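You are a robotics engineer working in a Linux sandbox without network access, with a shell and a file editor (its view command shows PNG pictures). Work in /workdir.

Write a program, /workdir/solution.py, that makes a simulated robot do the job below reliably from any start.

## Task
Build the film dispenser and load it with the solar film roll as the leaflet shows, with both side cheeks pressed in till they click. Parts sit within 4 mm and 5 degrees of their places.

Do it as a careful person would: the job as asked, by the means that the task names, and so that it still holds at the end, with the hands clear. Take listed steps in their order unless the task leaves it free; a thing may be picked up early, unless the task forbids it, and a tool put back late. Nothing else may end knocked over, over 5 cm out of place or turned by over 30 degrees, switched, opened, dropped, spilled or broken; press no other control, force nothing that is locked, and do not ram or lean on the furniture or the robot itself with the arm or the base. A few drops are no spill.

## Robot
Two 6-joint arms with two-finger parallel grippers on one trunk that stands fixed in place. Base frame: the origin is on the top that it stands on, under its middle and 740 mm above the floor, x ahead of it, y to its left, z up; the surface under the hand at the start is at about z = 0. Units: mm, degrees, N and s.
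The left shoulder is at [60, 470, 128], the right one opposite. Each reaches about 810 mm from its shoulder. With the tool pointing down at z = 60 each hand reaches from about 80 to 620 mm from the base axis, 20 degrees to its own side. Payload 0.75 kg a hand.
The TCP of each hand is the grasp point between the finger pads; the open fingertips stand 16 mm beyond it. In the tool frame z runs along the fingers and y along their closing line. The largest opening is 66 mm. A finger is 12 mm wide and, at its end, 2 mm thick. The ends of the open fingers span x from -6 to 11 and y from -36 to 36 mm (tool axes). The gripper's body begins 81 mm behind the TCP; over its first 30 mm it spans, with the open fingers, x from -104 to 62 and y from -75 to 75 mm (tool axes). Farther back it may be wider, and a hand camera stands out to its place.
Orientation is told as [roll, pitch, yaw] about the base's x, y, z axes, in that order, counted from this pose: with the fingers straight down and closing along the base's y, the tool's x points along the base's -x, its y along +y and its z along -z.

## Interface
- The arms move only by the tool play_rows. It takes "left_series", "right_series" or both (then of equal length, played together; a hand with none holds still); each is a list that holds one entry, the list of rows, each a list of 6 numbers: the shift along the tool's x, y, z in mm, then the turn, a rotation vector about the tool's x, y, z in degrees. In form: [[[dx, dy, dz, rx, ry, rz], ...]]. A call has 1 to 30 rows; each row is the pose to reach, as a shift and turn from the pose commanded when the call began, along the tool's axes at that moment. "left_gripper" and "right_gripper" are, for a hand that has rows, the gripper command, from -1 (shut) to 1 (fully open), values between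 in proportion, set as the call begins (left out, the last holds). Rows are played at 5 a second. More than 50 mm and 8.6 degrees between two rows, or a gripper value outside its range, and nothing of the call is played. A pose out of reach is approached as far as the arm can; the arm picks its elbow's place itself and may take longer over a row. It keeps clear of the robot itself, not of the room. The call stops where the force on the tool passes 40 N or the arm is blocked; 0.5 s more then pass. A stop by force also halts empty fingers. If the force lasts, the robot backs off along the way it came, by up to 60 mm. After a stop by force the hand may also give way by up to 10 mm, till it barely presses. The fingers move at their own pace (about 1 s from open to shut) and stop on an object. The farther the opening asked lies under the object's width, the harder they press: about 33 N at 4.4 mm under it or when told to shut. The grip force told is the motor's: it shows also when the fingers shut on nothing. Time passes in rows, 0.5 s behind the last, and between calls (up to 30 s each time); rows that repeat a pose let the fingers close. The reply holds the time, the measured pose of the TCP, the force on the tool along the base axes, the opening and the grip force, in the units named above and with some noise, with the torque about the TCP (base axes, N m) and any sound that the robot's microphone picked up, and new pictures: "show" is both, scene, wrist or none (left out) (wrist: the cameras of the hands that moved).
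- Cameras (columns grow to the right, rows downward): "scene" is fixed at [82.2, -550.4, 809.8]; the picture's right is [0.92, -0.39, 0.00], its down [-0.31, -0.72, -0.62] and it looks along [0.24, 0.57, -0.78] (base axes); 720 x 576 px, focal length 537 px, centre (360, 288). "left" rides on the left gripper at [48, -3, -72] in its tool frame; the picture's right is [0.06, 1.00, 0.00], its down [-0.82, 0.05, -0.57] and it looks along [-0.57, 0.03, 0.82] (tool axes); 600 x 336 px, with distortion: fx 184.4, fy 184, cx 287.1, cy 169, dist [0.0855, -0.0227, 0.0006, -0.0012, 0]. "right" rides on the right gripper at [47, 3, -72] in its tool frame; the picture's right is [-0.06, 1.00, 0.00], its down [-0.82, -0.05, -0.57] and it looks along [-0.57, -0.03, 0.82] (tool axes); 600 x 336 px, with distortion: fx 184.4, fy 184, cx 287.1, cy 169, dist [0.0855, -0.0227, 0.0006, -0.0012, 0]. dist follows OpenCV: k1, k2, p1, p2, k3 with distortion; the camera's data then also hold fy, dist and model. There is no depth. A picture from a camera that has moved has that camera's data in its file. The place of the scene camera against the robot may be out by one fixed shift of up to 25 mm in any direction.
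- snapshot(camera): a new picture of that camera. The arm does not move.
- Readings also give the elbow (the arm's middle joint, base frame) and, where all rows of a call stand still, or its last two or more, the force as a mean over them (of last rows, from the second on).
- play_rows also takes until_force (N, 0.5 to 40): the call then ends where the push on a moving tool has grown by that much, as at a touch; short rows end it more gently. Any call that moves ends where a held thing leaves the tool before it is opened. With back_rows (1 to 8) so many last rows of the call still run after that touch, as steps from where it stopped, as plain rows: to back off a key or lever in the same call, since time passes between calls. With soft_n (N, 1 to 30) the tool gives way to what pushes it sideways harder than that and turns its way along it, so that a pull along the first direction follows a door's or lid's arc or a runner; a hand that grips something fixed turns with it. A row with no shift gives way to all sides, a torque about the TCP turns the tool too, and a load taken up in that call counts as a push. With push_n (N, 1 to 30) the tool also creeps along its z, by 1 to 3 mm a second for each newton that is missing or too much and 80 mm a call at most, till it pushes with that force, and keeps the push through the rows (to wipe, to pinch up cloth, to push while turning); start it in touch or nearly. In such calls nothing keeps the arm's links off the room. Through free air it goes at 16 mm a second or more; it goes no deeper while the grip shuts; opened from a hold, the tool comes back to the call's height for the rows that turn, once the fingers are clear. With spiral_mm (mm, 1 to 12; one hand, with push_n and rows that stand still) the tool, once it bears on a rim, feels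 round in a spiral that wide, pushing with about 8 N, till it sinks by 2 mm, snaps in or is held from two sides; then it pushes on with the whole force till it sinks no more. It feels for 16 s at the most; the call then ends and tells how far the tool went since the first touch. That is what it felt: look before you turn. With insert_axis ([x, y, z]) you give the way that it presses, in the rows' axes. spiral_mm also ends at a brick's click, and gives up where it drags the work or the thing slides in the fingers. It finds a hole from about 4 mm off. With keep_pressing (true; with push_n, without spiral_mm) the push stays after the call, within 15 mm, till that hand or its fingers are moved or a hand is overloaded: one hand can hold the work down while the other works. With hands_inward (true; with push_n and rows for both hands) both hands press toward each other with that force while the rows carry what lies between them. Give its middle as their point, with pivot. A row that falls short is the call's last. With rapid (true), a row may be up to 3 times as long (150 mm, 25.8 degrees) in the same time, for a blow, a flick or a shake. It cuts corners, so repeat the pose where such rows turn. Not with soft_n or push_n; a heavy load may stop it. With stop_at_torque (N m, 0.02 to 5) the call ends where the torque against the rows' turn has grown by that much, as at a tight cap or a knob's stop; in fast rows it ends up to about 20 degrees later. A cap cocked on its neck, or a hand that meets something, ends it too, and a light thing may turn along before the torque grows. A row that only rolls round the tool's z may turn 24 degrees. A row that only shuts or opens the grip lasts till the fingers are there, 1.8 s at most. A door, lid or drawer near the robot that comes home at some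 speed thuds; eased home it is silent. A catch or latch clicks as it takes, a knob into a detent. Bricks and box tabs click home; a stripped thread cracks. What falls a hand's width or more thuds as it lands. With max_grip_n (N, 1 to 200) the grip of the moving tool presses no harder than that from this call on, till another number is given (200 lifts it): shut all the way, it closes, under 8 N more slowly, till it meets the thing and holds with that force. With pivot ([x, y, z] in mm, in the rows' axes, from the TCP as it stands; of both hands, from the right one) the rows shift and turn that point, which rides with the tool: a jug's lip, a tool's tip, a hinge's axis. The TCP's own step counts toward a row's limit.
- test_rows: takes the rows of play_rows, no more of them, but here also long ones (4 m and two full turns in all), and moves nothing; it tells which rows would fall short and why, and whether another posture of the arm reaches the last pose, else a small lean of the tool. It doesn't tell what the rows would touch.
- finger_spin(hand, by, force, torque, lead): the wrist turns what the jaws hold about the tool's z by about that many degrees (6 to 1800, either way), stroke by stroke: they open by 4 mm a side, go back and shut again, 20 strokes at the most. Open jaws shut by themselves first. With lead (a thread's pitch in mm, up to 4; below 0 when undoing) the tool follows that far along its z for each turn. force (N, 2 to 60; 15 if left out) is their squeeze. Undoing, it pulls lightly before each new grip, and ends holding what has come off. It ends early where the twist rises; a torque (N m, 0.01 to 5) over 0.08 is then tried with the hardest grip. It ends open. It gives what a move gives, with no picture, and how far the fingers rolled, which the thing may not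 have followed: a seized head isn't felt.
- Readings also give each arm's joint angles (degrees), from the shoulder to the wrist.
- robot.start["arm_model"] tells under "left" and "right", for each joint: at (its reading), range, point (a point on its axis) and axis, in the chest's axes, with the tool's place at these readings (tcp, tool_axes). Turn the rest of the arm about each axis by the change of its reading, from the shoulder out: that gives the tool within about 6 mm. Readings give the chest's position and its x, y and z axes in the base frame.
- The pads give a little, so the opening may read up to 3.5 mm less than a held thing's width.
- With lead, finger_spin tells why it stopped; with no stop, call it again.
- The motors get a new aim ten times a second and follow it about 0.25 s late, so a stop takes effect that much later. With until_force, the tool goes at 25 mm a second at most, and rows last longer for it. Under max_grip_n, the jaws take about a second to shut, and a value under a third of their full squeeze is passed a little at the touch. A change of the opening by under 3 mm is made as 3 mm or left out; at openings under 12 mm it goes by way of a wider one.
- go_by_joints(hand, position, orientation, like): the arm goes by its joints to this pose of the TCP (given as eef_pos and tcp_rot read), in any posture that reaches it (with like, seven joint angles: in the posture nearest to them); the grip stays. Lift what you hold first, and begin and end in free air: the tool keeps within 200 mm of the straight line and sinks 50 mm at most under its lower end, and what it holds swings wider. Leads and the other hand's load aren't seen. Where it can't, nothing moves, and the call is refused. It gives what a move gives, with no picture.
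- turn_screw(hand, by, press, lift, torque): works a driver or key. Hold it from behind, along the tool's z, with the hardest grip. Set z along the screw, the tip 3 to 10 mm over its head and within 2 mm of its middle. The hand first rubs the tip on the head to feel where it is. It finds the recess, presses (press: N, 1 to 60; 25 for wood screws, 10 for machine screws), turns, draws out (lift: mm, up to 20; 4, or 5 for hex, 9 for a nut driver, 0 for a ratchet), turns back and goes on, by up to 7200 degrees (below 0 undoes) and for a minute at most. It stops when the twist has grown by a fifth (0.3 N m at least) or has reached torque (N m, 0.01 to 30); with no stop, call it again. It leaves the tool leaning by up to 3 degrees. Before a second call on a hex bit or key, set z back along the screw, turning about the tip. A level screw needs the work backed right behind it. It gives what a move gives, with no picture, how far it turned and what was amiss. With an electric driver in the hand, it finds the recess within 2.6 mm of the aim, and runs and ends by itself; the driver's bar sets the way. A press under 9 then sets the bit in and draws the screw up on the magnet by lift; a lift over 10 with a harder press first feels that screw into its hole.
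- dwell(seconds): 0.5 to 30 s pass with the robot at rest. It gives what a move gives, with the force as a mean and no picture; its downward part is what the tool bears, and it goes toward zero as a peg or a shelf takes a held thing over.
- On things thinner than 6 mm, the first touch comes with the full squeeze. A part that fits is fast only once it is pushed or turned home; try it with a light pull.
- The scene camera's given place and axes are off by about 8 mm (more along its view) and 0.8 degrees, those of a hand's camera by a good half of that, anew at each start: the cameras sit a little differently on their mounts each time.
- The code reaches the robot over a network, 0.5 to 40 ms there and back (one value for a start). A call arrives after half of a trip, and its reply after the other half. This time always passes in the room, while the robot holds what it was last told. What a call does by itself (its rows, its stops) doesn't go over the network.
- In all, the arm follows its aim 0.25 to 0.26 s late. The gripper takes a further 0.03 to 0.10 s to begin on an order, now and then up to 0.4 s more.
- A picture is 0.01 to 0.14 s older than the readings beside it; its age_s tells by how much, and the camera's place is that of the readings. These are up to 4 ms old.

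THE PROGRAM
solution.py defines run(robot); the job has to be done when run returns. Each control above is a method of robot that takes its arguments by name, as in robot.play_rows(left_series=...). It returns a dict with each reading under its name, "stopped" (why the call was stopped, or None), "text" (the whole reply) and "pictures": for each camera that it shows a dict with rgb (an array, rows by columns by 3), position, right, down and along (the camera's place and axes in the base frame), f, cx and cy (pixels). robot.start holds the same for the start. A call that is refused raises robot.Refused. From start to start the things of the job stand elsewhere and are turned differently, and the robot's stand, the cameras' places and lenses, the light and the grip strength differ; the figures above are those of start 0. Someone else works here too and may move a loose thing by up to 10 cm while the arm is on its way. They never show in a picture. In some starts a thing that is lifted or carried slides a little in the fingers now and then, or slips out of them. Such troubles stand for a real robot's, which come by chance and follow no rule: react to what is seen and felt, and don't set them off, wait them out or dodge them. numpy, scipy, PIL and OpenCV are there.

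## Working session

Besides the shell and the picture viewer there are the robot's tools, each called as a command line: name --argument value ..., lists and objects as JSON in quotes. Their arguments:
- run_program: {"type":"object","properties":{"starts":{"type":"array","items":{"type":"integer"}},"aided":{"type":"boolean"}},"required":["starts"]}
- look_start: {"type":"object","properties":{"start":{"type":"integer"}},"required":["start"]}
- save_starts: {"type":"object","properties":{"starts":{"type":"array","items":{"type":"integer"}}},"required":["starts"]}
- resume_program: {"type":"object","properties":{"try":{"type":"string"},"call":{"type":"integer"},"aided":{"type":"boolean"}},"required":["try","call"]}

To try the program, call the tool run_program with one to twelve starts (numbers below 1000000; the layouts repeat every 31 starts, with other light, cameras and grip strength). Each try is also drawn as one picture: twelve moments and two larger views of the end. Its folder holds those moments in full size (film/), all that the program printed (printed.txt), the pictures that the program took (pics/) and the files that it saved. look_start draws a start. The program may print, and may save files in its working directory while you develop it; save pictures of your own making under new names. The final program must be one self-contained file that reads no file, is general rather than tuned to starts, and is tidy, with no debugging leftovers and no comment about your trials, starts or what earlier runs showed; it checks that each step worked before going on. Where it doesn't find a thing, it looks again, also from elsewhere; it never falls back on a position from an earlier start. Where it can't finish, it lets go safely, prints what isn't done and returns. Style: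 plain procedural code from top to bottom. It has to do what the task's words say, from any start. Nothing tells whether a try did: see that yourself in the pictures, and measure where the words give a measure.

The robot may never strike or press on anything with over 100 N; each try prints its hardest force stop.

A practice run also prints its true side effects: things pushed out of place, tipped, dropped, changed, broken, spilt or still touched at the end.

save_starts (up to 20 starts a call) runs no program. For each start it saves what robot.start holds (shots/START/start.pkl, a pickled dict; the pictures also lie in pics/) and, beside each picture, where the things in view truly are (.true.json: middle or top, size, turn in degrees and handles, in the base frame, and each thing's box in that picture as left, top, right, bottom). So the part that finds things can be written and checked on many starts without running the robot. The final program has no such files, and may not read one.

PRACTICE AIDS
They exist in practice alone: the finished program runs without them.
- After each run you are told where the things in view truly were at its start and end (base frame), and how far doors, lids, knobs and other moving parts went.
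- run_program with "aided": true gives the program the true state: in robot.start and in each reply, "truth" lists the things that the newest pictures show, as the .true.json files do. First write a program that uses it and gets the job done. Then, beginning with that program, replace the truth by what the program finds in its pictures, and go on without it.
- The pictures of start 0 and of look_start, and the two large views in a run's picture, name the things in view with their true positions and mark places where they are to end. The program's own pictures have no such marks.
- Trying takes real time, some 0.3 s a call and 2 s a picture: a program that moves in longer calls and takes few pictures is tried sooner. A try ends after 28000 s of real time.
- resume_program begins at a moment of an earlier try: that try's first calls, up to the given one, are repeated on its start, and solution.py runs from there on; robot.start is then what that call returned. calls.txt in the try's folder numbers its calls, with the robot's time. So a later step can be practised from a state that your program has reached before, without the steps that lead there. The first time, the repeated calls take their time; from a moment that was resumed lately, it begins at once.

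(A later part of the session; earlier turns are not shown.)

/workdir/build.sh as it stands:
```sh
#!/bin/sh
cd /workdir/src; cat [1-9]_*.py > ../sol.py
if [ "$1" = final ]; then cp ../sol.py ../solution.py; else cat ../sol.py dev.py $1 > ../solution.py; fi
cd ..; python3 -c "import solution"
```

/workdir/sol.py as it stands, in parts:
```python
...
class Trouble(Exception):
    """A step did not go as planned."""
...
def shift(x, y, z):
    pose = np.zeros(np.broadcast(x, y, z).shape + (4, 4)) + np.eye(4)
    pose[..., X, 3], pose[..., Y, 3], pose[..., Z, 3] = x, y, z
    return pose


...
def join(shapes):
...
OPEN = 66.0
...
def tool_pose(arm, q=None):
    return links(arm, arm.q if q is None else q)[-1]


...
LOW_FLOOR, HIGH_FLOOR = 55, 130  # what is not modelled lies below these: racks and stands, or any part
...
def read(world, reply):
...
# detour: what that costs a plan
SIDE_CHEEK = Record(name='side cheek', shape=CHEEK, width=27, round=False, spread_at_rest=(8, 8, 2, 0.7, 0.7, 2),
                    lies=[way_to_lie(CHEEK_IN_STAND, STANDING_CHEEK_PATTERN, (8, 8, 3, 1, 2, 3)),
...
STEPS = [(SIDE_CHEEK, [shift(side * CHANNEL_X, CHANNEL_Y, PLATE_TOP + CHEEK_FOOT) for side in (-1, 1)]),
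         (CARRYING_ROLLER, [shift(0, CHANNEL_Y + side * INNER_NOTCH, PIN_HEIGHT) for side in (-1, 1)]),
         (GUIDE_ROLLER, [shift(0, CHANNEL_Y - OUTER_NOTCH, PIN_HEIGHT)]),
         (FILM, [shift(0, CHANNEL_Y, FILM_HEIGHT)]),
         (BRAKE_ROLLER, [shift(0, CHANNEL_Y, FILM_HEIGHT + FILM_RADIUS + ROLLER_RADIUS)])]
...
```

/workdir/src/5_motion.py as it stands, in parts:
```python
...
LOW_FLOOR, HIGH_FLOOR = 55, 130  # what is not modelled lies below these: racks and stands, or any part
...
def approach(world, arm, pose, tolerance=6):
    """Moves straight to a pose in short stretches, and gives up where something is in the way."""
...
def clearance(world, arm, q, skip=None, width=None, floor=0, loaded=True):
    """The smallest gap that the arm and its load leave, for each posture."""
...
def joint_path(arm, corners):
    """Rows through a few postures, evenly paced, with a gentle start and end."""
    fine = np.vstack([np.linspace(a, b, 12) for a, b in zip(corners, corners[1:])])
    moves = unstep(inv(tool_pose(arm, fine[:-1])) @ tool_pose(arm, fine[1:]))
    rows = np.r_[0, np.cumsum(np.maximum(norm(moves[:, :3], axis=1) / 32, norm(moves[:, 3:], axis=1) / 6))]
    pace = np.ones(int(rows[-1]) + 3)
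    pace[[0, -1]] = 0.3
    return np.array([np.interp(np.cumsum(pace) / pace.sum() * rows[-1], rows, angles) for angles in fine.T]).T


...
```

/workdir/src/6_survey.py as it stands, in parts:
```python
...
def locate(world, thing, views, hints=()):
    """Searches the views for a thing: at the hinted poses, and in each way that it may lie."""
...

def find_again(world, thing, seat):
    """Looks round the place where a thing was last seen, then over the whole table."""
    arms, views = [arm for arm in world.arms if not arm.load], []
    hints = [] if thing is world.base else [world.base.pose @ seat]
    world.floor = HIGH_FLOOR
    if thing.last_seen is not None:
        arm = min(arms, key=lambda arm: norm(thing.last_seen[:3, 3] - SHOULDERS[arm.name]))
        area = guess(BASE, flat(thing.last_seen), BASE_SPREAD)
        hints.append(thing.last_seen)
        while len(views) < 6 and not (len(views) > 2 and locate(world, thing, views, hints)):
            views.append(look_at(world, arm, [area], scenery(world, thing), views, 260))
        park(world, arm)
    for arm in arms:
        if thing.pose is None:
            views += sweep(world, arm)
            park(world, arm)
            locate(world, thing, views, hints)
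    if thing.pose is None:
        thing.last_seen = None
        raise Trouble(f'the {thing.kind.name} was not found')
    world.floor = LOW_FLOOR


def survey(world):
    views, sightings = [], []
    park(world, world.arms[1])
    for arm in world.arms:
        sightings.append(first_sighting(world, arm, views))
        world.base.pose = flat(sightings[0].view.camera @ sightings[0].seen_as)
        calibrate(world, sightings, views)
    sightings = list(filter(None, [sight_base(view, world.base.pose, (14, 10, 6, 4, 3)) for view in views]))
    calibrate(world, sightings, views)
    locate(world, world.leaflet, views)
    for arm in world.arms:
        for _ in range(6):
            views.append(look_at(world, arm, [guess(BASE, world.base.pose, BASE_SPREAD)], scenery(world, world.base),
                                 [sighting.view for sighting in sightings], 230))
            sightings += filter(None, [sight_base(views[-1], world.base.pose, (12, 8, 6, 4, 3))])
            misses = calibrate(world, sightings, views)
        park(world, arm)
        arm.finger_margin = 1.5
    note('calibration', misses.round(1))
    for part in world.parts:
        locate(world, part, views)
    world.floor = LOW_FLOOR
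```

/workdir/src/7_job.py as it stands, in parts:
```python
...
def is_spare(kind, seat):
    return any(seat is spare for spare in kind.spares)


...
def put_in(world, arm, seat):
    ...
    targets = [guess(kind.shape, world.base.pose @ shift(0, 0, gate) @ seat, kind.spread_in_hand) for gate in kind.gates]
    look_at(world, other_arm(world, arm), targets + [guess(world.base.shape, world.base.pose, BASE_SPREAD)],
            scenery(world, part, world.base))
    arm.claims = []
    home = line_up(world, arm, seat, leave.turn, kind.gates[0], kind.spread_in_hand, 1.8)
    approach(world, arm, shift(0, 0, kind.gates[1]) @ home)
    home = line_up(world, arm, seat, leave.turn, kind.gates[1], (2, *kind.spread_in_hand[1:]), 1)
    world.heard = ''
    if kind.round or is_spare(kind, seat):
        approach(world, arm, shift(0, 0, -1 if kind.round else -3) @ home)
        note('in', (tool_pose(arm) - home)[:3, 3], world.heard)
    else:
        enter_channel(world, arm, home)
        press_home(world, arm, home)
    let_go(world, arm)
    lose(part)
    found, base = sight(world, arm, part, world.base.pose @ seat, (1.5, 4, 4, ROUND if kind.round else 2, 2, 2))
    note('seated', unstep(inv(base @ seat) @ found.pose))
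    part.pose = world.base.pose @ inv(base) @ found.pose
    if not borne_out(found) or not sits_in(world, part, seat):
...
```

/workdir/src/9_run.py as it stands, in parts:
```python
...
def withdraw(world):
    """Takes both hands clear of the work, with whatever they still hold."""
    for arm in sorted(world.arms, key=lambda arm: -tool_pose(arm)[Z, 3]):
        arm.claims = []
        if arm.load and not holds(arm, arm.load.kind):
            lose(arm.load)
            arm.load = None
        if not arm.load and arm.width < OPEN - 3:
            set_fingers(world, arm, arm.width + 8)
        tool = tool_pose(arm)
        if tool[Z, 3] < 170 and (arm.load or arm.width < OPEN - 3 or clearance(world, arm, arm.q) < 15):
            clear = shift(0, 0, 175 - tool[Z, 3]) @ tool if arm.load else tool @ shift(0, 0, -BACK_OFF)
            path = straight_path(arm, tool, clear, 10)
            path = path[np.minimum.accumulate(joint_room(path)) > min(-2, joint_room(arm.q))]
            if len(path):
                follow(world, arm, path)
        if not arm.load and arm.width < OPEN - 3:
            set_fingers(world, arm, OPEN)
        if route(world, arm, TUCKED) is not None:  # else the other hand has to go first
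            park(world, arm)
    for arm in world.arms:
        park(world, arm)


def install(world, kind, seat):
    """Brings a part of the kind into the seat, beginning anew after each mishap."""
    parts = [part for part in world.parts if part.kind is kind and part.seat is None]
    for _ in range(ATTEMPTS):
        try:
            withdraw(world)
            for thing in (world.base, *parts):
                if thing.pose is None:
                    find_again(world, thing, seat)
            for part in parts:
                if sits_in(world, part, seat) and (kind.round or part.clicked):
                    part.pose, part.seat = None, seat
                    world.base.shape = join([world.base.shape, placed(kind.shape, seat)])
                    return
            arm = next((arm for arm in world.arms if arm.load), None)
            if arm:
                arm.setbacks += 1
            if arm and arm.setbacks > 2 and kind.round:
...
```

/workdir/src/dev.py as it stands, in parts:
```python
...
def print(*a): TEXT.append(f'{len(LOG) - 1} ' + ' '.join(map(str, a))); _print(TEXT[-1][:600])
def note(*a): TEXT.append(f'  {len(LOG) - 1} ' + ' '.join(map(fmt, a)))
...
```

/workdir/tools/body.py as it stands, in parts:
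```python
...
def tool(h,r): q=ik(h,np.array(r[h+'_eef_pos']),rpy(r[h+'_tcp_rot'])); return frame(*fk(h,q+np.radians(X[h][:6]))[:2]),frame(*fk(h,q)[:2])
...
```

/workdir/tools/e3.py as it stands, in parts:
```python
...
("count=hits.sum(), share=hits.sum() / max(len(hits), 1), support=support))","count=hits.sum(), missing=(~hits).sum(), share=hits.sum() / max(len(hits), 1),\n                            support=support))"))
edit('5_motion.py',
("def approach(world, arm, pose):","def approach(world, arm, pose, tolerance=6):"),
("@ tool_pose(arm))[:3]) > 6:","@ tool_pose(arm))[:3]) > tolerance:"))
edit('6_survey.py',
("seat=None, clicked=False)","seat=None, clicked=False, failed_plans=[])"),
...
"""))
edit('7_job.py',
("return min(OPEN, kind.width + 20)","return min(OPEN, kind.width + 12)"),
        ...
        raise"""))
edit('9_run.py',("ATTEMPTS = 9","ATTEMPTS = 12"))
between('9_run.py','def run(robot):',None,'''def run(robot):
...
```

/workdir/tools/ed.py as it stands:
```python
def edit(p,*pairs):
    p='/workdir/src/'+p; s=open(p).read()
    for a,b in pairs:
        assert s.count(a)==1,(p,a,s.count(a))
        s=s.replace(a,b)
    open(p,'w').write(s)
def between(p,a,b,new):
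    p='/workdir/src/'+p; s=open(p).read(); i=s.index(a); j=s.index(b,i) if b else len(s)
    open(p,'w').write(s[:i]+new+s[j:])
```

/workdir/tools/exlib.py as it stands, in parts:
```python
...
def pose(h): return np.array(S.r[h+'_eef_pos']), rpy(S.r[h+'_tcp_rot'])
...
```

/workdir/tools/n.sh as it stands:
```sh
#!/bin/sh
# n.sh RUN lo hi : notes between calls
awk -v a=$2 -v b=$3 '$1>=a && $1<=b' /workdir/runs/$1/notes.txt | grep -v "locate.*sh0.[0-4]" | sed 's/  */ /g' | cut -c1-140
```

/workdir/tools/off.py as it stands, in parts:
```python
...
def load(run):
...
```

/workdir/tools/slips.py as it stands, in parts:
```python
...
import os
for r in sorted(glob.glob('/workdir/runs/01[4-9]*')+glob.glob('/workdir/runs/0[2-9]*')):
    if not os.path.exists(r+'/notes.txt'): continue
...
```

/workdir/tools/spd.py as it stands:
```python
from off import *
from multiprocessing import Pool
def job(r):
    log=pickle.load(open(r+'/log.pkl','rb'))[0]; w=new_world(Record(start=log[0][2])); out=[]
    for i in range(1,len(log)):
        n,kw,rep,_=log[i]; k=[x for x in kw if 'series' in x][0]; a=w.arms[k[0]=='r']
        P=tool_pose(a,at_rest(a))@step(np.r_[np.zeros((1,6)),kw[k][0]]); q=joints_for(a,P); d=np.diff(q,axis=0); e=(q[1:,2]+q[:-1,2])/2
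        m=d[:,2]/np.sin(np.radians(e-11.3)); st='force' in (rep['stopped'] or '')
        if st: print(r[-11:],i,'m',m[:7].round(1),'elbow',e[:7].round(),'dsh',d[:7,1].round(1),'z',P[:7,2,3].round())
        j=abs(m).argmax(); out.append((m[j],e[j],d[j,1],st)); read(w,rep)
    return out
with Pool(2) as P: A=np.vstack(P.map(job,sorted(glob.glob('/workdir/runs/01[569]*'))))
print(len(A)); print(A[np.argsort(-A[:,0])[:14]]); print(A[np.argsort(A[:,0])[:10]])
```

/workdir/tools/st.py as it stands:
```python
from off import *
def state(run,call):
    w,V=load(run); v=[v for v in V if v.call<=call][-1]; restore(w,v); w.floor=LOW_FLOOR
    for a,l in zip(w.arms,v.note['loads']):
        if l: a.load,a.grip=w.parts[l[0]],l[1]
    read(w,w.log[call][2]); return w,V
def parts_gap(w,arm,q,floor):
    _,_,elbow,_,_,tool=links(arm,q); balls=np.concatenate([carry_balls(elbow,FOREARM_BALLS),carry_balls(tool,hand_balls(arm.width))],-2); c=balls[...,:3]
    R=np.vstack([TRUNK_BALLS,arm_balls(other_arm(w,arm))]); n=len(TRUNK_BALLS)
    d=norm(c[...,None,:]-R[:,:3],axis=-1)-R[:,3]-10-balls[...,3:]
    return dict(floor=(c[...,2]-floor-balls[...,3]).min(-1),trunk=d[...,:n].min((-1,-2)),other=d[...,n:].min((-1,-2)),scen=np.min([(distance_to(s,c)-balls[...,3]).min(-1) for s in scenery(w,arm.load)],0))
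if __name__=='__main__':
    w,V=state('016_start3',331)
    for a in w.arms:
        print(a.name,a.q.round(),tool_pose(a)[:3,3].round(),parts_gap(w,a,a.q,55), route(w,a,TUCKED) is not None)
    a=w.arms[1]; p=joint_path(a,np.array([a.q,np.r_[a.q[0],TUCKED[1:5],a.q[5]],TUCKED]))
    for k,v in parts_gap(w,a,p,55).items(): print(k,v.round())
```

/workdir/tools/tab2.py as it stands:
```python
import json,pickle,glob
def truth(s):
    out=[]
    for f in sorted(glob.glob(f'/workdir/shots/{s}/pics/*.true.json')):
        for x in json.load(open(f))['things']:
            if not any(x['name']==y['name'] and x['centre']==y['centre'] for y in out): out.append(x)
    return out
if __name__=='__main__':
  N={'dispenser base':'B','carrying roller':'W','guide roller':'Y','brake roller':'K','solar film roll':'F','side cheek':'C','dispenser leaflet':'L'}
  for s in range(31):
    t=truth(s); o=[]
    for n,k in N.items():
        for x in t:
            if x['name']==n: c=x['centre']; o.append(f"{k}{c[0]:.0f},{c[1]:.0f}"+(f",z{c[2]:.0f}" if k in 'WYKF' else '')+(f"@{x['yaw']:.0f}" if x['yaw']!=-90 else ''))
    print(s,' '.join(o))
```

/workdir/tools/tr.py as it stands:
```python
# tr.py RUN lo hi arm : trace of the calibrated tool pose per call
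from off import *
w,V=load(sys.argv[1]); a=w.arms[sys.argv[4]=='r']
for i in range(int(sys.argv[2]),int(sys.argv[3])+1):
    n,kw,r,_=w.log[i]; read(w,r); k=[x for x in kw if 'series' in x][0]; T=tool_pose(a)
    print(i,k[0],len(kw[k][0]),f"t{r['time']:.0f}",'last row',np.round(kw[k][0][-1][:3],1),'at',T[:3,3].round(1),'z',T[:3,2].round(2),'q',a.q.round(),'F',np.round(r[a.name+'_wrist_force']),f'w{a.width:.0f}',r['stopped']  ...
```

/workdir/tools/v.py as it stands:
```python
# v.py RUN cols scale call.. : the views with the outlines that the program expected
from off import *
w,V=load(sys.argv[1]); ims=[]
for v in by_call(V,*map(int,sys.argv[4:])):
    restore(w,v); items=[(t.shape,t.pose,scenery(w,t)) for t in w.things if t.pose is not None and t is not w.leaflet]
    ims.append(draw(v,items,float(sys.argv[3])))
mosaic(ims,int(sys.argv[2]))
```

```bash
cd /workdir/tools; sed -i 's/j=abs(m).argmax(); out.append((m\[j\],e\[j\],d\[j,1\],st)); read(w,rep)/out+=[(m[j],e[j],d[j,1],st,j) for j in [(abs(d[:,1])*(e<44)).argmax()] if e[j]<44]; read(w,rep)/; s/np.vstack(P.map(job,sorted(glob.glob(\(.*\)))))$/np.array(sum(P.map(job,sorted(glob.glob(\1))),[]))/; s/^print(len(A)).*/print(len(A)); print(A[np.argsort(A[:,2])[:16]]); print(A[np.argsort(-A[:,2])[:8]])/' spd.py; ./py spd.py
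```

```text
019_start15 493 m [1.8 5.7 5.2 4.8 4.4 4.1 3.9] elbow [39. 41. 43. 46. 49. 52. 54.] dsh [-1.1 -3.7 -3.6 -3.6 -3.6 -3.5 -3.5] z [118. 123. 141. 157. 173. 188. 203.]
019_start15 495 m [4.1 9.3 8.  7.1 6.3 3.2 2.4] elbow [35. 38. 42. 46. 50. 53. 55.] dsh [-2.4 -5.  -4.9 -4.8 -4.7 -2.5 -1.9] z [141. 156. 178. 198. 216. 233. 242.]
474
[[10.03 43.38 -5.47  0.    1.  ]
 [11.37 38.52 -5.45  0.    1.  ]
 [ 8.58 43.1  -4.98  0.    1.  ]
 [ 9.33 38.07 -4.96  1.    1.  ]
 [ 7.9  43.73 -4.87  0.    1.  ]
 [ 9.16 37.98 -4.77  0.    1.  ]
 [ 8.13 43.76 -4.75  0.    1.  ]
 [ 5.65 40.63 -3.67  1.    1.  ]
 [ 9.4  38.39 -3.23  0.    0.  ]
 [ 5.94 41.73 -3.15  0.    1.  ]
 [ 5.7  41.83 -2.87  0.    1.  ]
 [ 4.24 41.63 -2.86  0.    0.  ]
 [ 6.11 41.19 -2.85  0.    0.  ]
 [ 5.78 43.42 -2.83  0.    1.  ]
 [ 5.04 43.45 -2.79  0.    3.  ]
 [ 6.35 41.04 -2.78  0.    5.  ]]
[[ -8.81  43.39   5.07   0.    11.  ]
 [ -8.44  43.79   4.93   0.    16.  ]
 [ -7.22  43.55   4.55   0.     7.  ]
 [ -6.74  41.33   3.89   0.    15.  ]
 [ -9.43  42.7    3.33   0.    16.  ]
 [-10.99  43.17   3.13   0.    15.  ]
 [ -9.21  39.57   2.93   0.     0.  ]
 [ -9.17  43.97   2.93   0.     7.  ]]
```

```bash
cd /workdir/tools; ./py tr.py 019_start22 368 373 l; ./n.sh 019_start22 380 480 | grep -v base; ./py v.py 019_start22 2 1 367 368 398 399
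```

```text
368 r 1 t940 last row [0. 0. 0.] at [ 250.1 -169.7   78.8] z [ 0.1  -0.66 -0.74] q [-71.  42.  64. -12.  33. 110.] F [ 0. -3. -4.] w21 
369 l 6 t943 last row [-0.7 -9.1 10.7] at [ 249.7 -169.7   69.1] z [ 0.1  -0.67 -0.74] q [-71.  43.  65. -13.  31. 111.] F [-0.  1. -3.] w21 
370 l 7 t945 last row [-0.6 -9.3 10.9] at [ 249.9 -170.9   64. ] z [ 0.1  -0.68 -0.73] q [-71.  43.  65. -14.  29. 111.] F [-2.  9.  5.] w21 
371 l 6 t947 last row [-0.  0.  0.] at [ 250.1 -170.9   64.1] z [ 0.1  -0.67 -0.73] q [-71.  43.  65. -13.  30. 111.] F [-5. 17.  4.] w21 
372 r 16 t951 last row [ 118.6  -67.5 -188.4] at [ 250.4 -171.    64.1] z [ 0.1  -0.67 -0.73] q [-71.  43.  65. -14.  30. 111.] F [-5. 18.  8.] w21 
373 l 15 t954 last row [  6.2  84.5 -92.2] at [ 250.4 -171.5  173.8] z [ 0.1  -0.67 -0.73] q [-72.  39.  52.  -9.  47. 106.] F [  4. -10.   0.] w21 
 381 part -0.0 0.0 0.0 -0.0 -0.0 -0.0 n196 b0 sh0.94 sup0.86 sd 0.9 0.1 0.4
 381 miss 2.2 -3.1 -2.1 -1.1 0.0 -0.5
 387 part -0.2 -0.0 0.1 -0.0 0.0 -0.0 n207 b1 sh0.97 sup0.96 sd 0.9 0.1 0.4
 387 miss 0.1 -1.7 -1.8 0.3 -0.1 -0.2
 393 part 0.3 0.0 -0.0 -0.0 0.0 0.0 n149 b0 sh0.97 sup0.97 sd 0.9 0.1 0.4
 393 miss 1.1 2.5 2.8 -0.1 -0.0 0.1
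 399 part 0.1 -0.0 -0.0 -0.0 -0.0 0.0 n146 b0 sh0.96 sup0.97 sd 0.9 0.1 0.3
 399 miss 0.5 0.3 0.0 0.2 0.1 0.2
402 While fitting the carrying roller: something is in the way of the left hand.
 412 part -0.2 -0.0 0.1 0.0 0.0 0.0 n197 b0 sh0.95 sup0.85 sd 0.9 0.1 0.4
 412 miss 0.6 0.3 1.6 -1.0 0.7 -0.5
 418 part -0.0 -0.0 0.0 -0.0 -0.0 0.0 n155 b0 sh0.97 sup0.99 sd 0.9 0.1 0.3
 418 miss -0.8 -1.1 -4.3 0.6 -0.1 0.2
 424 part 0.0 0.0 0.0 -0.0 0.0 -0.0 n156 b0 sh0.95 sup0.88 sd 0.9 0.1 0.3
 424 miss -0.6 2.4 2.5 0.1 0.0 -0.1
 430 part -0.1 0.0 0.0 -0.0 0.0 -0.0 n150 b0 sh0.93 sup0.94 sd 0.9 0.1 0.3
 430 miss 0.3 -0.8 -0.6 -0.0 -0.2 -0.1
433 While fitting the carrying roller: something is in the way of the left hand.
 454 locate carrying roller 600.3 39.5 10.7 0.0 -0.3 4.0 n73 b23 sh0.56 sup0.00 sd 12.0 1.7 3.0
 454 locate carrying roller 419.7 202.1 22.3 0.3 -0.2 90.2 n310 b0 sh0.98 sup0.89 sd 0.8 0.7 1.1
 454 locate carrying roller 419.7 202.0 22.4 -0.1 -0.6 90.2 n309 b0 sh0.98 sup0.89 sd 0.8 0.7 1.1
 456 PLAN carrying roller left 29 lean/slide/roll 0 0 0 
 459 above -1.0 0.2 -0.1 -0.0 0.1 -0.0 n113 b0 sh0.93 sup0.70 sd 2.3 0.1 1.6
 464 above -0.1 0.0 0.3 -0.0 0.1 -0.0 n125 b0 sh0.96 sup0.84 sd 2.6 0.1 1.4
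 467 above -0.3 -0.1 0.0 -0.0 -0.1 -0.0 n92 b0 sh0.72 sup0.69 sd 3.0 0.2 1.2
 468 shut 21.1 0.3 -0.5 -0.4 -0.1 0.1 0.1
 476 part -0.0 -0.0 0.0 -0.0 0.0 0.0 n202 b0 sh0.96 sup0.81 sd 0.9 0.1 0.4
 476 miss 0.2 -0.3 -4.1 -0.5 0.1 0.0
```

View /workdir/view/c.png

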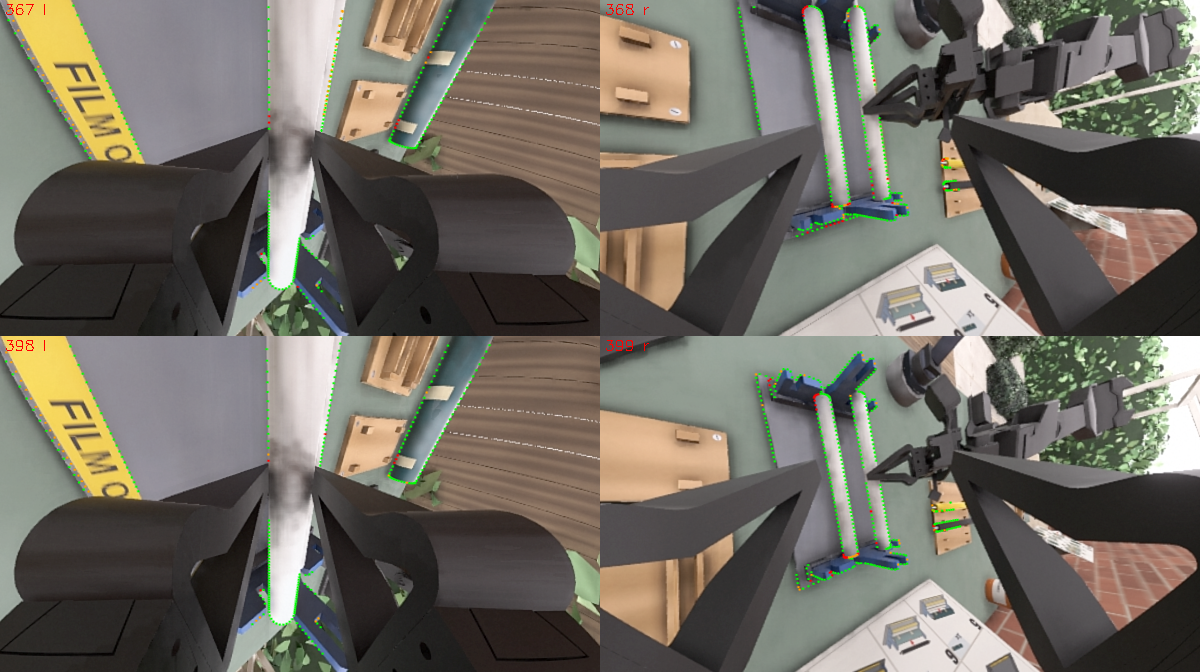

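```bash
cd /workdir/tools; cat > bl.py <<'E'
# bl.py RUN call : held part relative to its seat in the calls before a block
from st import *
run,call=sys.argv[1],int(sys.argv[2]); w,V=state(run,call); a=[a for a in w.arms if a.load][0]; k=a.load.kind
v=[v for v in V if v.call<=call][-1]
for i in range(v.call,call+1):
    r=w.log[i][2]; read(w,r); P=inv(w.base.pose)@a.load.pose; seat=min([s for kk,S in STEPS if kk is k for s in S]+list(k.spares),key=lambda s:norm((s-P)[:3,3]))
    R=w.base.pose[:3,:3]; print(run[-8:],i,k.name[:5],'seat y',seat[1,3].round(),'off',(P-seat)[:3,3].round(1),'axis',P[:3,0].round(3),'tool z',(R.T@tool_pose(a)[:3,2]).round(2),'F',(R.T@r[a.name+'_wrist_force']).round(),'q',a.q.round())
E
./py bl.py 019_start22 371; ./py bl.py 019_start27 438; ./py bl.py 019_start29 559; ./py bl.py 016_start16 338; grep -h "in the way" ../runs/015*/notes.txt | grep -v cheek; ./n.sh 019_start27 415 438;  ./n.sh 019_start29 535 559
```

```text
_start22 368 carry seat y -19.0 off [ 0.  -1.1 29.2] axis [1. 0. 0.] tool z [-0.03  0.67 -0.74] F [-0.  3. -4.] q [-71.  42.  64. -12.  33. 110.]
_start22 369 carry seat y -19.0 off [ 0.5 -1.2 19.6] axis [ 1. -0.  0.] tool z [-0.03  0.68 -0.74] F [ 0. -1. -3.] q [-71.  43.  65. -13.  31. 111.]
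_start22 370 carry seat y -19.0 off [ 0.3  0.1 14.6] axis [ 1. -0. -0.] tool z [-0.03  0.68 -0.73] F [ 1. -9.  5.] q [-71.  43.  65. -14.  29. 111.]
_start22 371 carry seat y -19.0 off [ 0.1  0.1 14.6] axis [ 1. -0. -0.] tool z [-0.03  0.68 -0.73] F [  3. -17.   4.] q [-71.  43.  65. -13.  30. 111.]
_start27 435 guide seat y 63.0 off [ 0.7 -0.  30.8] axis [ 1. -0. -0.] tool z [-0.01 -0.11 -0.99] F [ 0.  1. -3.] q [-65.  35.  66.   0.  73. -99.]
_start27 436 guide seat y 63.0 off [ 0.6 -0.8 21. ] axis [ 1.   -0.01  0.  ] tool z [-0.01 -0.11 -0.99] F [ 1.  4. -2.] q [ -65.   35.   67.    1.   71. -100.]
_start27 437 guide seat y 63.0 off [ 0.2 -0.3 13.5] axis [ 1.   -0.01  0.  ] tool z [-0.01 -0.12 -0.99] F [1. 4. 9.] q [-65.  35.  69.   1.  69. -99.]
_start27 438 guide seat y 63.0 off [ 0.2 -0.3 13.5] axis [ 1.   -0.01 -0.  ] tool z [-0.01 -0.12 -0.99] F [1. 5. 9.] q [-65.  35.  69.   0.  69. -99.]
_start29 556 brake seat y 3.0 off [ 1.   0.2 29.3] axis [ 1. -0.  0.] tool z [ 0.43 -0.   -0.9 ] F [ 2.  1. -2.] q [-60.  34.  59. -12.  65.  29.]
_start29 557 brake seat y 3.0 off [ 2.8  1.2 18.4] axis [ 1.   -0.    0.01] tool z [ 0.44  0.   -0.9 ] F [ 3.  2. -2.] q [-60.  34.  61. -13.  62.  30.]
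_start29 558 brake seat y 3.0 off [ 4.4  1.1 12.6] axis [ 1.   -0.    0.04] tool z [ 0.45  0.01 -0.89] F [-0. -0.  3.] q [-60.  34.  63. -13.  59.  31.]
_start29 559 brake seat y 3.0 off [ 3.6  0.5 12.2] axis [ 1.   -0.    0.03] tool z [ 0.45  0.01 -0.89] F [-4. -1.  1.] q [-60.  33.  63. -13.  59.  31.]
193 While fitting the carrying roller: something is in the way of the left hand.
461 While fitting the brake roller: something is in the way of the left hand.
356 While fitting the brake roller: something is in the way of the left hand.
163 While fitting the carrying roller: something is in the way of the left hand.
369 While fitting the film roll: something is in the way of the right hand.
217 While fitting the carrying roller: something is in the way of the right hand.
477 While fitting the film roll: something is in the way of the right hand.
453 While fitting the film roll: something is in the way of the right hand.
488 While fitting the film roll: something is in the way of the right hand.
790 While fitting the brake roller: something is in the way of the left hand.
 416 above -0.3 -0.1 0.1 0.0 -0.2 -0.0 n125 b0 sh0.97 sup0.97 sd 2.9 0.1 0.9
 417 shut 21.2 -1.1 0.4 -0.2 -0.1 0.1 -0.0
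 423 part 0.0 0.0 -0.0 0.0 0.0 -0.0 n174 b0 sh0.84 sup0.89 sd 0.9 0.1 0.4
 423 base -0.0 0.0 0.0 -0.0 0.0 0.0 n523 b1 sh0.84 sup0.77 sd 0.8 0.2 0.3
 423 miss -2.0 0.4 0.7 -0.1 -0.4 -1.1
 429 part 0.0 -0.0 -0.0 0.0 0.0 -0.0 n172 b0 sh0.82 sup0.86 sd 0.9 0.1 0.4
 429 base -0.0 -0.0 -0.0 -0.0 0.0 -0.0 n521 b1 sh0.84 sup0.82 sd 0.8 0.2 0.3
 429 miss -0.7 -0.6 0.9 -0.1 0.0 0.1
 435 part 0.0 0.0 0.0 -0.0 0.0 0.0 n172 b0 sh0.87 sup0.88 sd 0.8 0.1 0.3
 435 base 0.0 0.0 0.0 -0.0 0.0 -0.0 n532 b1 sh0.82 sup0.72 sd 0.7 0.1 0.2
 435 miss 1.2 -0.5 1.6 -0.0 0.1 -0.0
438 While fitting the guide roller: something is in the way of the left hand.
 536 above -0.4 0.2 0.1 0.0 0.2 -0.0 n102 b0 sh0.78 sup0.76 sd 4.1 0.1 0.5
 537 shut 21.2 -0.4 -1.8 0.3 0.3 -0.0 -0.2
 546 part 0.2 0.0 -0.0 0.0 0.0 -0.0 n149 b0 sh0.82 sup0.69 sd 1.0 0.1 0.5
 546 base 0.1 0.0 -0.0 -0.1 0.0 -0.0 n421 b0 sh0.81 sup0.79 sd 0.8 0.2 0.4
 546 miss 1.9 -1.7 -3.0 0.6 0.6 0.1
 552 part 0.1 0.0 -0.4 0.0 0.0 -0.0 n141 b0 sh0.77 sup0.68 sd 1.0 0.1 0.5
 552 base 0.0 0.1 0.0 -0.1 -0.0 -0.0 n426 b0 sh0.82 sup0.80 sd 0.7 0.2 0.4
 552 miss 0.0 -0.6 1.8 0.0 0.0 -0.1
 556 part -0.0 0.0 0.0 0.0 -0.0 -0.0 n152 b0 sh0.86 sup0.71 sd 1.0 0.1 0.5
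 556 base -0.0 0.0 0.1 -0.0 0.0 0.0 n415 b0 sh0.83 sup0.82 sd 0.9 0.2 0.4
 556 miss 0.4 0.5 0.1 -0.1 -0.0 -0.0
559 While fitting the brake roller: something is in the way of the left hand.Traceback (most recent call last):
  File "/workdir/tools/bl.py", line 3, in <module>
    run,call=sys.argv[1],int(sys.argv[2]); w,V=state(run,call); a=[a for a in w.arms if a.load][0]; k=a.load.kind
                                                                  ~~~~~~~~~~~~~~~~~~~~~~~~~~~~~^^^
IndexError: list index out of range
```

```bash
cd /workdir/tools; ./n.sh 019_start26 503 600; cat > tt.py <<'E'
# tt.py RUN lo hi name : truth of a thing per picture call
from off import *
log=pickle.load(open(f'/workdir/runs/{sys.argv[1]}/log.pkl','rb'))[0]
for i in range(int(sys.argv[2]),int(sys.argv[3])+1):
    for t in log[i][2].get('truth') or []:
        if sys.argv[4] in t['name'] and log[i][2].get('pictures'): print(i,round(log[i][2]['time']),np.round(t['centre']),round(t['yaw']),t.get('tilt'),end=' | ')
E
./py tt.py 019_start26 503 600 film;  ./py v.py 019_start26 3 .7 519 523 526 567 570 593
```

```text
503 While fitting the film roll: INJECTED drop in put_in at [ 403. -225. 235.].
 515 locate film roll 416.6 -314.0 38.7 1.6 -0.1 179.3 n209 b0 sh0.77 sup0.73 sd 0.8 0.7 1.1
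 515 locate film roll 416.1 -313.2 39.2 -0.0 0.6 0.1 n228 b0 sh0.84 sup0.82 sd 0.8 0.7 1.0
 517 PLAN film roll right 0 lean/slide/roll 0 0 0 
 520 above 2.9 -0.1 -2.8 0.0 -0.3 0.2 n96 b0 sh0.77 sup0.76 sd 2.0 0.2 1.2
 523 above 1.2 -0.2 -1.2 0.0 -0.3 -0.0 n104 b0 sh0.78 sup0.78 sd 2.1 0.1 0.9
 526 above 0.0 0.0 0.0 0.0 0.0 0.0 n0 b0.0 sh0.00 sup0.00 sd 5.0 8.0 2.0
 527 shut 58.1 0.2 -0.4 -0.8 0.0 0.1 -0.0
527 While fitting the film roll: the fingers missed the film roll.
 538 locate film roll 417.0 -312.7 36.6 -2.3 0.1 179.3 n261 b0 sh0.80 sup0.78 sd 0.9 0.7 1.0
 538 locate film roll 417.2 -312.8 36.6 -0.0 -1.2 -0.5 n258 b0 sh0.79 sup0.76 sd 0.9 0.7 1.0
 540 PLAN film roll right 21 lean/slide/roll 10 0 0 
 545 above 4.8 1.2 -2.8 0.0 0.4 0.7 n95 b0 sh0.77 sup0.77 sd 2.3 0.1 1.1
545 While fitting the film roll: the film roll is not where it was.
 556 locate film roll 417.2 -314.2 37.2 0.0 -0.6 -0.2 n280 b0 sh0.82 sup0.79 sd 0.8 0.7 0.9
 556 locate film roll 418.4 -314.4 38.2 2.4 0.0 178.9 n287 b0 sh0.83 sup0.81 sd 0.8 0.7 0.9
 557 PLAN film roll right 36 lean/slide/roll 0 0 0 
 563 above -1.6 -0.1 -3.5 0.0 0.6 1.6 n99 b0 sh0.80 sup0.80 sd 2.0 0.1 1.2
 567 above -1.3 0.1 -1.1 0.0 1.0 -0.1 n94 b0 sh0.72 sup0.43 sd 2.5 0.1 0.9
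 570 above 0.0 0.0 0.0 0.0 0.0 0.0 n0 b0.0 sh0.00 sup0.00 sd 5.0 8.0 2.0
 571 shut 59.2 0.4 -0.2 -0.9 0.2 0.2 0.4
571 While fitting the film roll: the fingers missed the film roll.
 582 locate film roll 428.4 -313.1 36.3 0.0 -0.9 0.2 n275 b0 sh0.81 sup0.77 sd 0.7 0.7 0.9
 582 locate film roll 428.7 -313.4 36.6 -0.2 0.0 180.0 n268 b0 sh0.79 sup0.75 sd 0.7 0.7 0.9
 584 PLAN film roll right 56 lean/slide/roll 20 0 0 
 587 above 1.3 -0.5 -0.6 0.0 0.2 -0.0 n96 b0 sh0.81 sup0.80 sd 2.5 0.2 1.1
 590 above 0.0 0.0 0.0 0.0 0.0 0.0 n0 b0.0 sh0.00 sup0.00 sd 5.0 8.0 2.0
 593 above 0.0 0.0 0.0 0.0 0.0 0.0 n0 b0.0 sh0.00 sup0.00 sd 5.0 8.0 2.0
 594 shut 59.2 1.2 -0.8 0.9 0.0 0.0 0.0
594 While fitting the film roll: the fingers missed the film roll.
509 1242 [ 417. -310.   36.] 0 31 | 512 1253 [ 417. -310.   36.] 0 31 | 515 1260 [ 417. -310.   36.] 0 31 | 520 1274 [ 417. -310.   36.] 0 31 | 523 1279 [ 417. -310.   36.] 0 31 | 526 1284 [ 417. -310.   36.] 0 31 | 531 1296 [ 418. -310.   36.] 0 19 | 534 1303 [ 418. -310.   36.] 0 19 | 538 1318 [ 418. -310.   36.] 0 19 | 545 1338 [ 418. -310.   36.] 0 19 | 549 1351 [ 418. -310.   36.] 0 19 | 552 1362 [ 418. -310.   36.] 0 19 | 556 1375 [ 418. -310.   36.] 0 19 | 563 1393 [ 418. -310.   36.] 0 19 | 567 1399 [ 418. -310.   36.] 0 19 | 570 1404 [ 418. -310.   36.] 0 19 | 576 1423 [ 429. -310.   36.] 0 30 | 578 1429 [ 429. -310.   36.] 0 30 | 582 1446 [ 429. -310.   36.] 0 30 | 587 1460 [ 429. -310.   36.] 0 30 | 590 1464 [ 429. -310.   36.] 0 30 | 593 1469 [ 429. -310.   36.] 0 30 | 598 1483 [  459. -1119.  -833.] -1 39 | Traceback (most recent call last):
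  File "/workdir/tools/v.py", line 4, in <module>
    for v in by_call(V,*map(int,sys.argv[4:])):
             ~~~~~~~^^^^^^^^^^^^^^^^^^^^^^^^^^
  File "/workdir/tools/off.py", line 28, in by_call
    def by_call(V,*calls): return [next(v for v in V if v.call==c) for c in calls]
                                   ~~~~^^^^^^^^^^^^^^^^^^^^^^^^^^^
StopIteration
```

View /workdir/view/c.png

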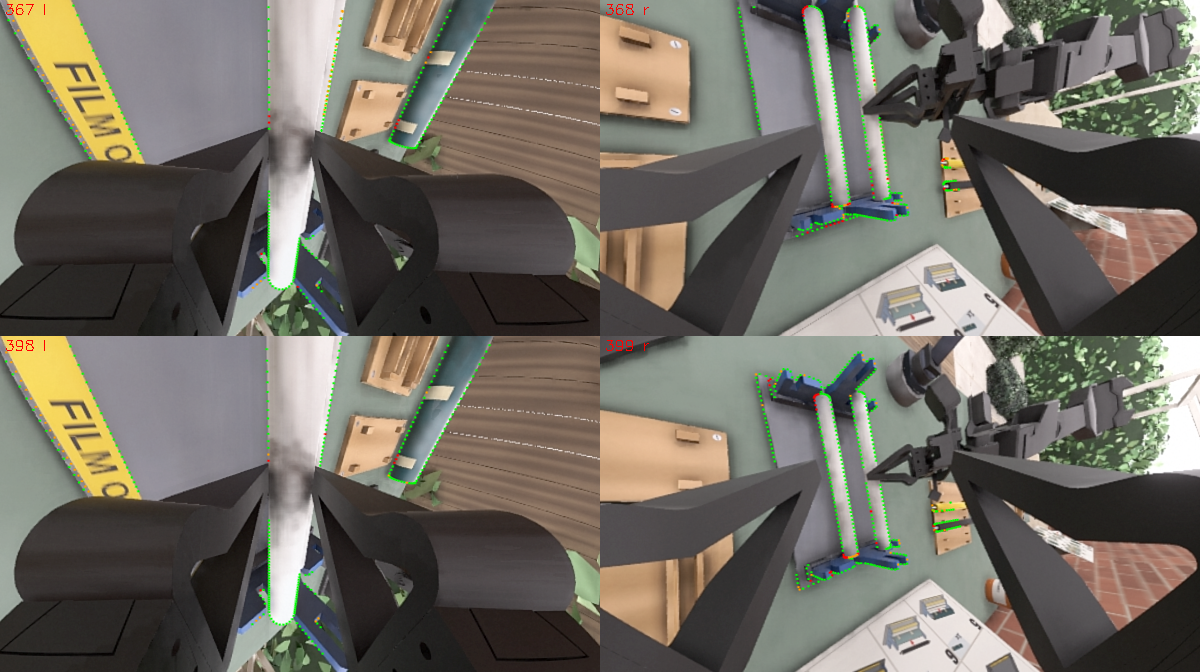

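```bash
cd /workdir/tools && cat > e_.py <<'E'
from ed import *
edit('5_motion.py',
('''    rows = np.r_[0, np.cumsum(np.maximum(norm(moves[:, :3], axis=1) / 32, norm(moves[:, 3:], axis=1) / 6))]
''','''    heave = abs(np.diff(fine[:, 1])) / np.interp(fine[1:, 2], (42, 70), (1.8, 8))  # a stretched arm must go slowly
    rows = np.r_[0, np.cumsum(np.max([norm(moves[:, :3], axis=1) / 32, norm(moves[:, 3:], axis=1) / 6, heave], 0))]
'''))
edit('7_job.py',
('''    if kind.round or is_spare(kind, seat):
        approach(world, arm, shift(0, 0, -1 if kind.round else -3) @ home)
        note('in', (tool_pose(arm) - home)[:3, 3], world.heard)
''','''    if kind.round:  # a pin that sticks in the very mouth of its notch rolls in when the fingers open
        approach(world, arm, shift(0, 0, 14) @ home)
        approach(world, arm, shift(0, 0, -1) @ home, 17)
        note('in', (tool_pose(arm) - home)[:3, 3], world.heard)
    elif is_spare(kind, seat):
        approach(world, arm, shift(0, 0, -3) @ home)
'''))
edit('9_run.py',
('''        if tool[Z, 3] < 170 and (arm.load or arm.width < OPEN - 3 or clearance(world, arm, arm.q) < 15):
''','''        if tool[Z, 3] < 170 and (arm.width < OPEN - 3 or clearance(world, arm, arm.q, floor=LOW_FLOOR) < 20):
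'''))
E
./py e_.py; cd ..; ./build.sh; sed -n 1,32p src/9_run.py
```

```text
# ---------------------------------------------------------------- the job

ATTEMPTS = 12


def withdraw(world):
    """Takes both hands clear of the work, with whatever they still hold."""
    for arm in sorted(world.arms, key=lambda arm: -tool_pose(arm)[Z, 3]):
        arm.claims = []
        if arm.load and not holds(arm, arm.load.kind):
            lose(arm.load)
            arm.load = None
        if not arm.load and arm.width < OPEN - 3:
            set_fingers(world, arm, arm.width + 8)
        tool = tool_pose(arm)
        if tool[Z, 3] < 170 and (arm.width < OPEN - 3 or clearance(world, arm, arm.q, floor=LOW_FLOOR) < 20):
            clear = shift(0, 0, 175 - tool[Z, 3]) @ tool if arm.load else tool @ shift(0, 0, -BACK_OFF)
            path = straight_path(arm, tool, clear, 10)
            path = path[np.minimum.accumulate(joint_room(path)) > min(-2, joint_room(arm.q))]
            if len(path):
                follow(world, arm, path)
        if not arm.load and arm.width < OPEN - 3:
            set_fingers(world, arm, OPEN)
        if route(world, arm, TUCKED) is not None:  # else the other hand has to go first
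            park(world, arm)
    for arm in world.arms:
        park(world, arm)


def install(world, kind, seat):
    """Brings a part of the kind into the seat, beginning anew after each mishap."""
    parts = [part for part in world.parts if part.kind is kind and part.seat is None]
```

```bash
cd /workdir/tools && cat > e_.py <<'E'
from ed import *
edit('6_survey.py',
('''def find_again(world, thing, seat):''','''def find_again(world, thing, seat=None):'''),
('''    hints = [] if thing is world.base else [world.base.pose @ seat]
    world.floor = HIGH_FLOOR
''','''    hints = [] if seat is None else [world.base.pose @ seat]
'''),
('''        raise Trouble(f'the {thing.kind.name} was not found')
    world.floor = LOW_FLOOR
''','''        raise Trouble(f'the {thing.kind.name} was not found')
'''),
('''    locate(world, world.leaflet, views)
''','''    if not locate(world, world.leaflet, views):
        with suppress(Trouble):
            find_again(world, world.leaflet)
'''),
('''        locate(world, part, views)
    world.floor = LOW_FLOOR
''','''        locate(world, part, views)
'''))
edit('9_run.py',
('''            for thing in (world.base, *parts):
                if thing.pose is None:
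                    find_again(world, thing, seat)
''','''            world.floor = HIGH_FLOOR
            if world.base.pose is None:
                find_again(world, world.base)
            for part in parts:
                if part.pose is None:
                    find_again(world, part, seat)
            world.floor = LOW_FLOOR
'''))
E
./py e_.py; cd ..; ./build.sh; ls runs/019_start22 runs/019_start22/film | head -40; ls view | head -50; grep -h "locate leaflet" runs/01[5-9]*/notes.txt | awk '{print $10,$12,$13}' | sort -k2 | awk '{printf "%s | ", $0}' | cut -c1-2500
```

```text
runs/019_start22:
calls.txt
film
film.png
log.pkl
notes.txt
pics
printed.txt
solution.py

runs/019_start22/film:
00_0s.png
01_51s.png
02_109s.png
03_190s.png
04_292s.png
05_416s.png
06_571s.png
07_786s.png
08_1024s.png
09_1263s.png
10_1480s.png
11_1730s.png
a.png
b.png
basefit.pkl
bound.pkl
c.png
c2.png
d.png
g.png
g2.png
m0.png
m1.png
m2.png
m3.png
m4.png
m5.png
prof.pkl
set.pkl
set2.pkl
n27 sh0.11 sup0.11 | n27 sh0.11 sup0.14 | n60 sh0.12 sup0.04 | n20 sh0.12 sup0.11 | n55 sh0.13 sup0.10 | n45 sh0.14 sup0.13 | n86 sh0.16 sup0.10 | n56 sh0.16 sup0.13 | n66 sh0.18 sup0.13 | n72 sh0.18 sup0.17 | n76 sh0.20 sup0.17 | n96 sh0.24 sup0.16 | n148 sh0.27 sup0.10 | n156 sh0.29 sup0.09 | n156 sh0.31 sup0.07 | n157 sh0.31 sup0.07 | n137 sh0.31 sup0.13 | n119 sh0.33 sup0.11 | n167 sh0.34 sup0.11 | n164 sh0.35 sup0.06 | n164 sh0.43 sup0.11 | n224 sh0.45 sup0.15 | n508 sh0.82 sup0.59 | n440 sh0.82 sup0.64 | n329 sh0.83 sup0.66 | n417 sh0.83 sup0.70 | n332 sh0.84 sup0.70 | n421 sh0.84 sup0.72 | n366 sh0.85 sup0.71 | n386 sh0.85 sup0.72 | n345 sh0.86 sup0.69 | n408 sh0.86 sup0.70 | n416 sh0.86 sup0.74 | n528 sh0.87 sup0.69 | n484 sh0.87 sup0.71 | n292 sh0.87 sup0.77 | n347 sh0.88 sup0.78 | n348 sh0.88 sup0.78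 | n438 sh0.89 sup0.72 | n464 sh0.89 sup0.75 | n425 sh0.89 sup0.79 | n332 sh0.89 sup0.80 | n539 sh0.91 sup0.77 | n509 sh0.94 sup0.82 | n205 sup0.15 sd | n471 sup0.56 sd | n320 sup0.64 sd | n398 sup0.66 sd | n290 sup0.68 sd | n350 sup0.68 sd | n514 sup0.68 sd | n334 sup0.69 sd | n385 sup0.74 sd | n301 sup0.75 sd | n387 sup0.75 sd | n425 sup0.80 sd | 
```

```bash
cd /workdir/tools; grep -H "not where" ../runs/01[5-9]*/notes.txt | cut -c9-120; cat > moved.py <<'E'
from off import *
import os
for r in sorted(glob.glob('/workdir/runs/01[4-9]*')+glob.glob('/workdir/runs/0[2-9]*')):
    if not os.path.exists(r+'/notes.txt') or '017' in r: continue
    log=pickle.load(open(r+'/log.pkl','rb'))[0]; T=truth(int(r.split('start')[1])%31); notes=open(r+'/notes.txt').read().split('\n'); out={}
    first={}
    for l in notes:
        if 'PLAN' in l: kind=' '.join(l.split()[2:4])
        if ' shut ' in l: first.setdefault(kind,int(l.split()[0]))
    for i,x in enumerate(log):
        for t in x[2].get('truth') or []:
            k=next((k for k in first if k in t['name']),None)
            if k and i>first[k] and k not in('side cheek','carrying roller'): continue
            d=min(norm(np.subtract(t['centre'],u['centre'])) for u in T if u['name']==t['name']) if any(u['name']==t['name'] for u in T) else 0
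            if d>8 and (not k or i<=first[k]): out.setdefault(t['name'],(i,round(d)))
    if out: print(r[-11:],out)
E
./py moved.py
```

```text
015_start0/notes.txt:384 While fitting the brake roller: the brake roller is not where it was.
015_start0/notes.txt:409 While fitting the brake roller: the brake roller is not where it was.
015_start1/notes.txt:248 While fitting the guide roller: the guide roller is not where it was.
015_start1/notes.txt:271 While fitting the guide roller: the guide roller is not where it was.
015_start1/notes.txt:383 While fitting the brake roller: the brake roller is not where it was.
015_start1/notes.txt:409 While fitting the brake roller: the brake roller is not where it was.
015_start1/notes.txt:429 While fitting the brake roller: the brake roller is not where it was.
015_start1/notes.txt:453 While fitting the brake roller: the brake roller is not where it was.
015_start10/notes.txt:138 While fitting the carrying roller: the carrying roller is not where it was.
015_start10/notes.txt:329 While fitting the brake roller: the brake roller is not where it was.
015_start10/notes.txt:375 While fitting the brake roller: the brake roller is not where it was.
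015_start10/notes.txt:398 While fitting the brake roller: the brake roller is not where it was.
015_start10/notes.txt:417 While fitting the brake roller: the brake roller is not where it was.
015_start11/notes.txt:158 While fitting the carrying roller: the carrying roller is not where it was.
015_start11/notes.txt:358 While fitting the brake roller: the brake roller is not where it was.
015_start3/notes.txt:326 While fitting the brake roller: the brake roller is not where it was.
015_start3/notes.txt:348 While fitting the brake roller: the brake roller is not where it was.
015_start30/notes.txt:333 While fitting the film roll: the film roll is not where it was.
015_start30/notes.txt:413 While fitting the brake roller: the brake roller is not where it was.
015_start30/notes.txt:435 While fitting the brake roller: the brake roller is not where it was.
015_start30/notes.txt:458 While fitting the brake roller: the brake roller is not where it was.
015_start30/notes.txt:480 While fitting the brake roller: the brake roller is not where it was.
015_start30/notes.txt:507 While fitting the brake roller: the brake roller is not where it was.
015_start4/notes.txt:252 While fitting the guide roller: the guide roller is not where it was.
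015_start4/notes.txt:277 While fitting the guide roller: the guide roller is not where it was.
015_start4/notes.txt:299 While fitting the guide roller: the guide roller is not where it was.
015_start4/notes.txt:325 While fitting the guide roller: the guide roller is not where it was.
015_start4/notes.txt:448 While fitting the brake roller: the brake roller is not where it was.
015_start4/notes.txt:469 While fitting the brake roller: the brake roller is not where it was.
015_start4/notes.txt:492 While fitting the brake roller: the brake roller is not where it was.
015_start4/notes.txt:517 While fitting the brake roller: the brake roller is not where it was.
015_start4/notes.txt:536 While fitting the brake roller: the brake roller is not where it was.
015_start4/notes.txt:552 While fitting the brake roller: the brake roller is not where it was.
015_start5/notes.txt:311 While fitting the guide roller: the guide roller is not where it was.
015_start5/notes.txt:334 While fitting the guide roller: the guide roller is not where it was.
015_start5/notes.txt:355 While fitting the guide roller: the guide roller is not where it was.
015_start5/notes.txt:513 While fitting the film roll: the film roll is not where it was.
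015_start5/notes.txt:533 While fitting the film roll: the film roll is not where it was.
015_start5/notes.txt:591 While fitting the brake roller: the brake roller is not where it was.
015_start5/notes.txt:610 While fitting the brake roller: the brake roller is not where it was.
015_start5/notes.txt:625 While fitting the brake roller: the brake roller is not where it was.
015_start5/notes.txt:642 While fitting the brake roller: the brake roller is not where it was.
015_start5/notes.txt:660 While fitting the brake roller: the brake roller is not where it was.
015_start5/notes.txt:680 While fitting the brake roller: the brake roller is not where it was.
015_start5/notes.txt:701 While fitting the brake roller: the brake roller is not where it was.
015_start5/notes.txt:721 While fitting the brake roller: the brake roller is not where it was.
015_start5/notes.txt:737 While fitting the brake roller: the brake roller is not where it was.
015_start6/notes.txt:188 While fitting the carrying roller: the carrying roller is not where it was.
015_start6/notes.txt:305 While fitting the guide roller: the guide roller is not where it was.
015_start6/notes.txt:329 While fitting the guide roller: the guide roller is not where it was.
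015_start6/notes.txt:561 While fitting the brake roller: the brake roller is not where it was.
015_start6/notes.txt:576 While fitting the brake roller: the brake roller is not where it was.
015_start6/notes.txt:595 While fitting the brake roller: the brake roller is not where it was.
015_start6/notes.txt:614 While fitting the brake roller: the brake roller is not where it was.
015_start6/notes.txt:633 While fitting the brake roller: the brake roller is not where it was.
015_start6/notes.txt:657 While fitting the brake roller: the brake roller is not where it was.
015_start6/notes.txt:678 While fitting the brake roller: the brake roller is not where it was.
015_start6/notes.txt:702 While fitting the brake roller: the brake roller is not where it was.
015_start6/notes.txt:720 While fitting the brake roller: the brake roller is not where it was.
015_start7/notes.txt:312 While fitting the guide roller: the guide roller is not where it was.
015_start7/notes.txt:337 While fitting the guide roller: the guide roller is not where it was.
015_start7/notes.txt:413 While fitting the film roll: the film roll is not where it was.
015_start7/notes.txt:430 While fitting the film roll: the film roll is not where it was.
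015_start7/notes.txt:489 While fitting the brake roller: the brake roller is not where it was.
015_start7/notes.txt:512 While fitting the brake roller: the brake roller is not where it was.
015_start7/notes.txt:537 While fitting the brake roller: the brake roller is not where it was.
015_start7/notes.txt:559 While fitting the brake roller: the brake roller is not where it was.
015_start7/notes.txt:582 While fitting the brake roller: the brake roller is not where it was.
015_start8/notes.txt:358 While fitting the brake roller: the brake roller is not where it was.
015_start8/notes.txt:377 While fitting the brake roller: the brake roller is not where it was.
015_start8/notes.txt:394 While fitting the brake roller: the brake roller is not where it was.
015_start9/notes.txt:230 While fitting the guide roller: the guide roller is not where it was.
015_start9/notes.txt:254 While fitting the guide roller: the guide roller is not where it was.
018_start25/notes.txt:238 While fitting the side cheek: the side cheek is not where it was.
019_start26/notes.txt:93 While fitting the side cheek: the side cheek is not where it was.
019_start26/notes.txt:545 While fitting the film roll: the film roll is not where it was.
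/014_start5 {'carrying roller': (159, 60)}
015_start10 {'carrying roller': (137, 51)}
/015_start6 {'carrying roller': (184, 77)}
/015_start9 {'guide roller': (228, 79)}
018_start12 {'solar film roll': (73, 10)}
```

```bash
cd /workdir && ./build.sh
```

```text
(no output)
```

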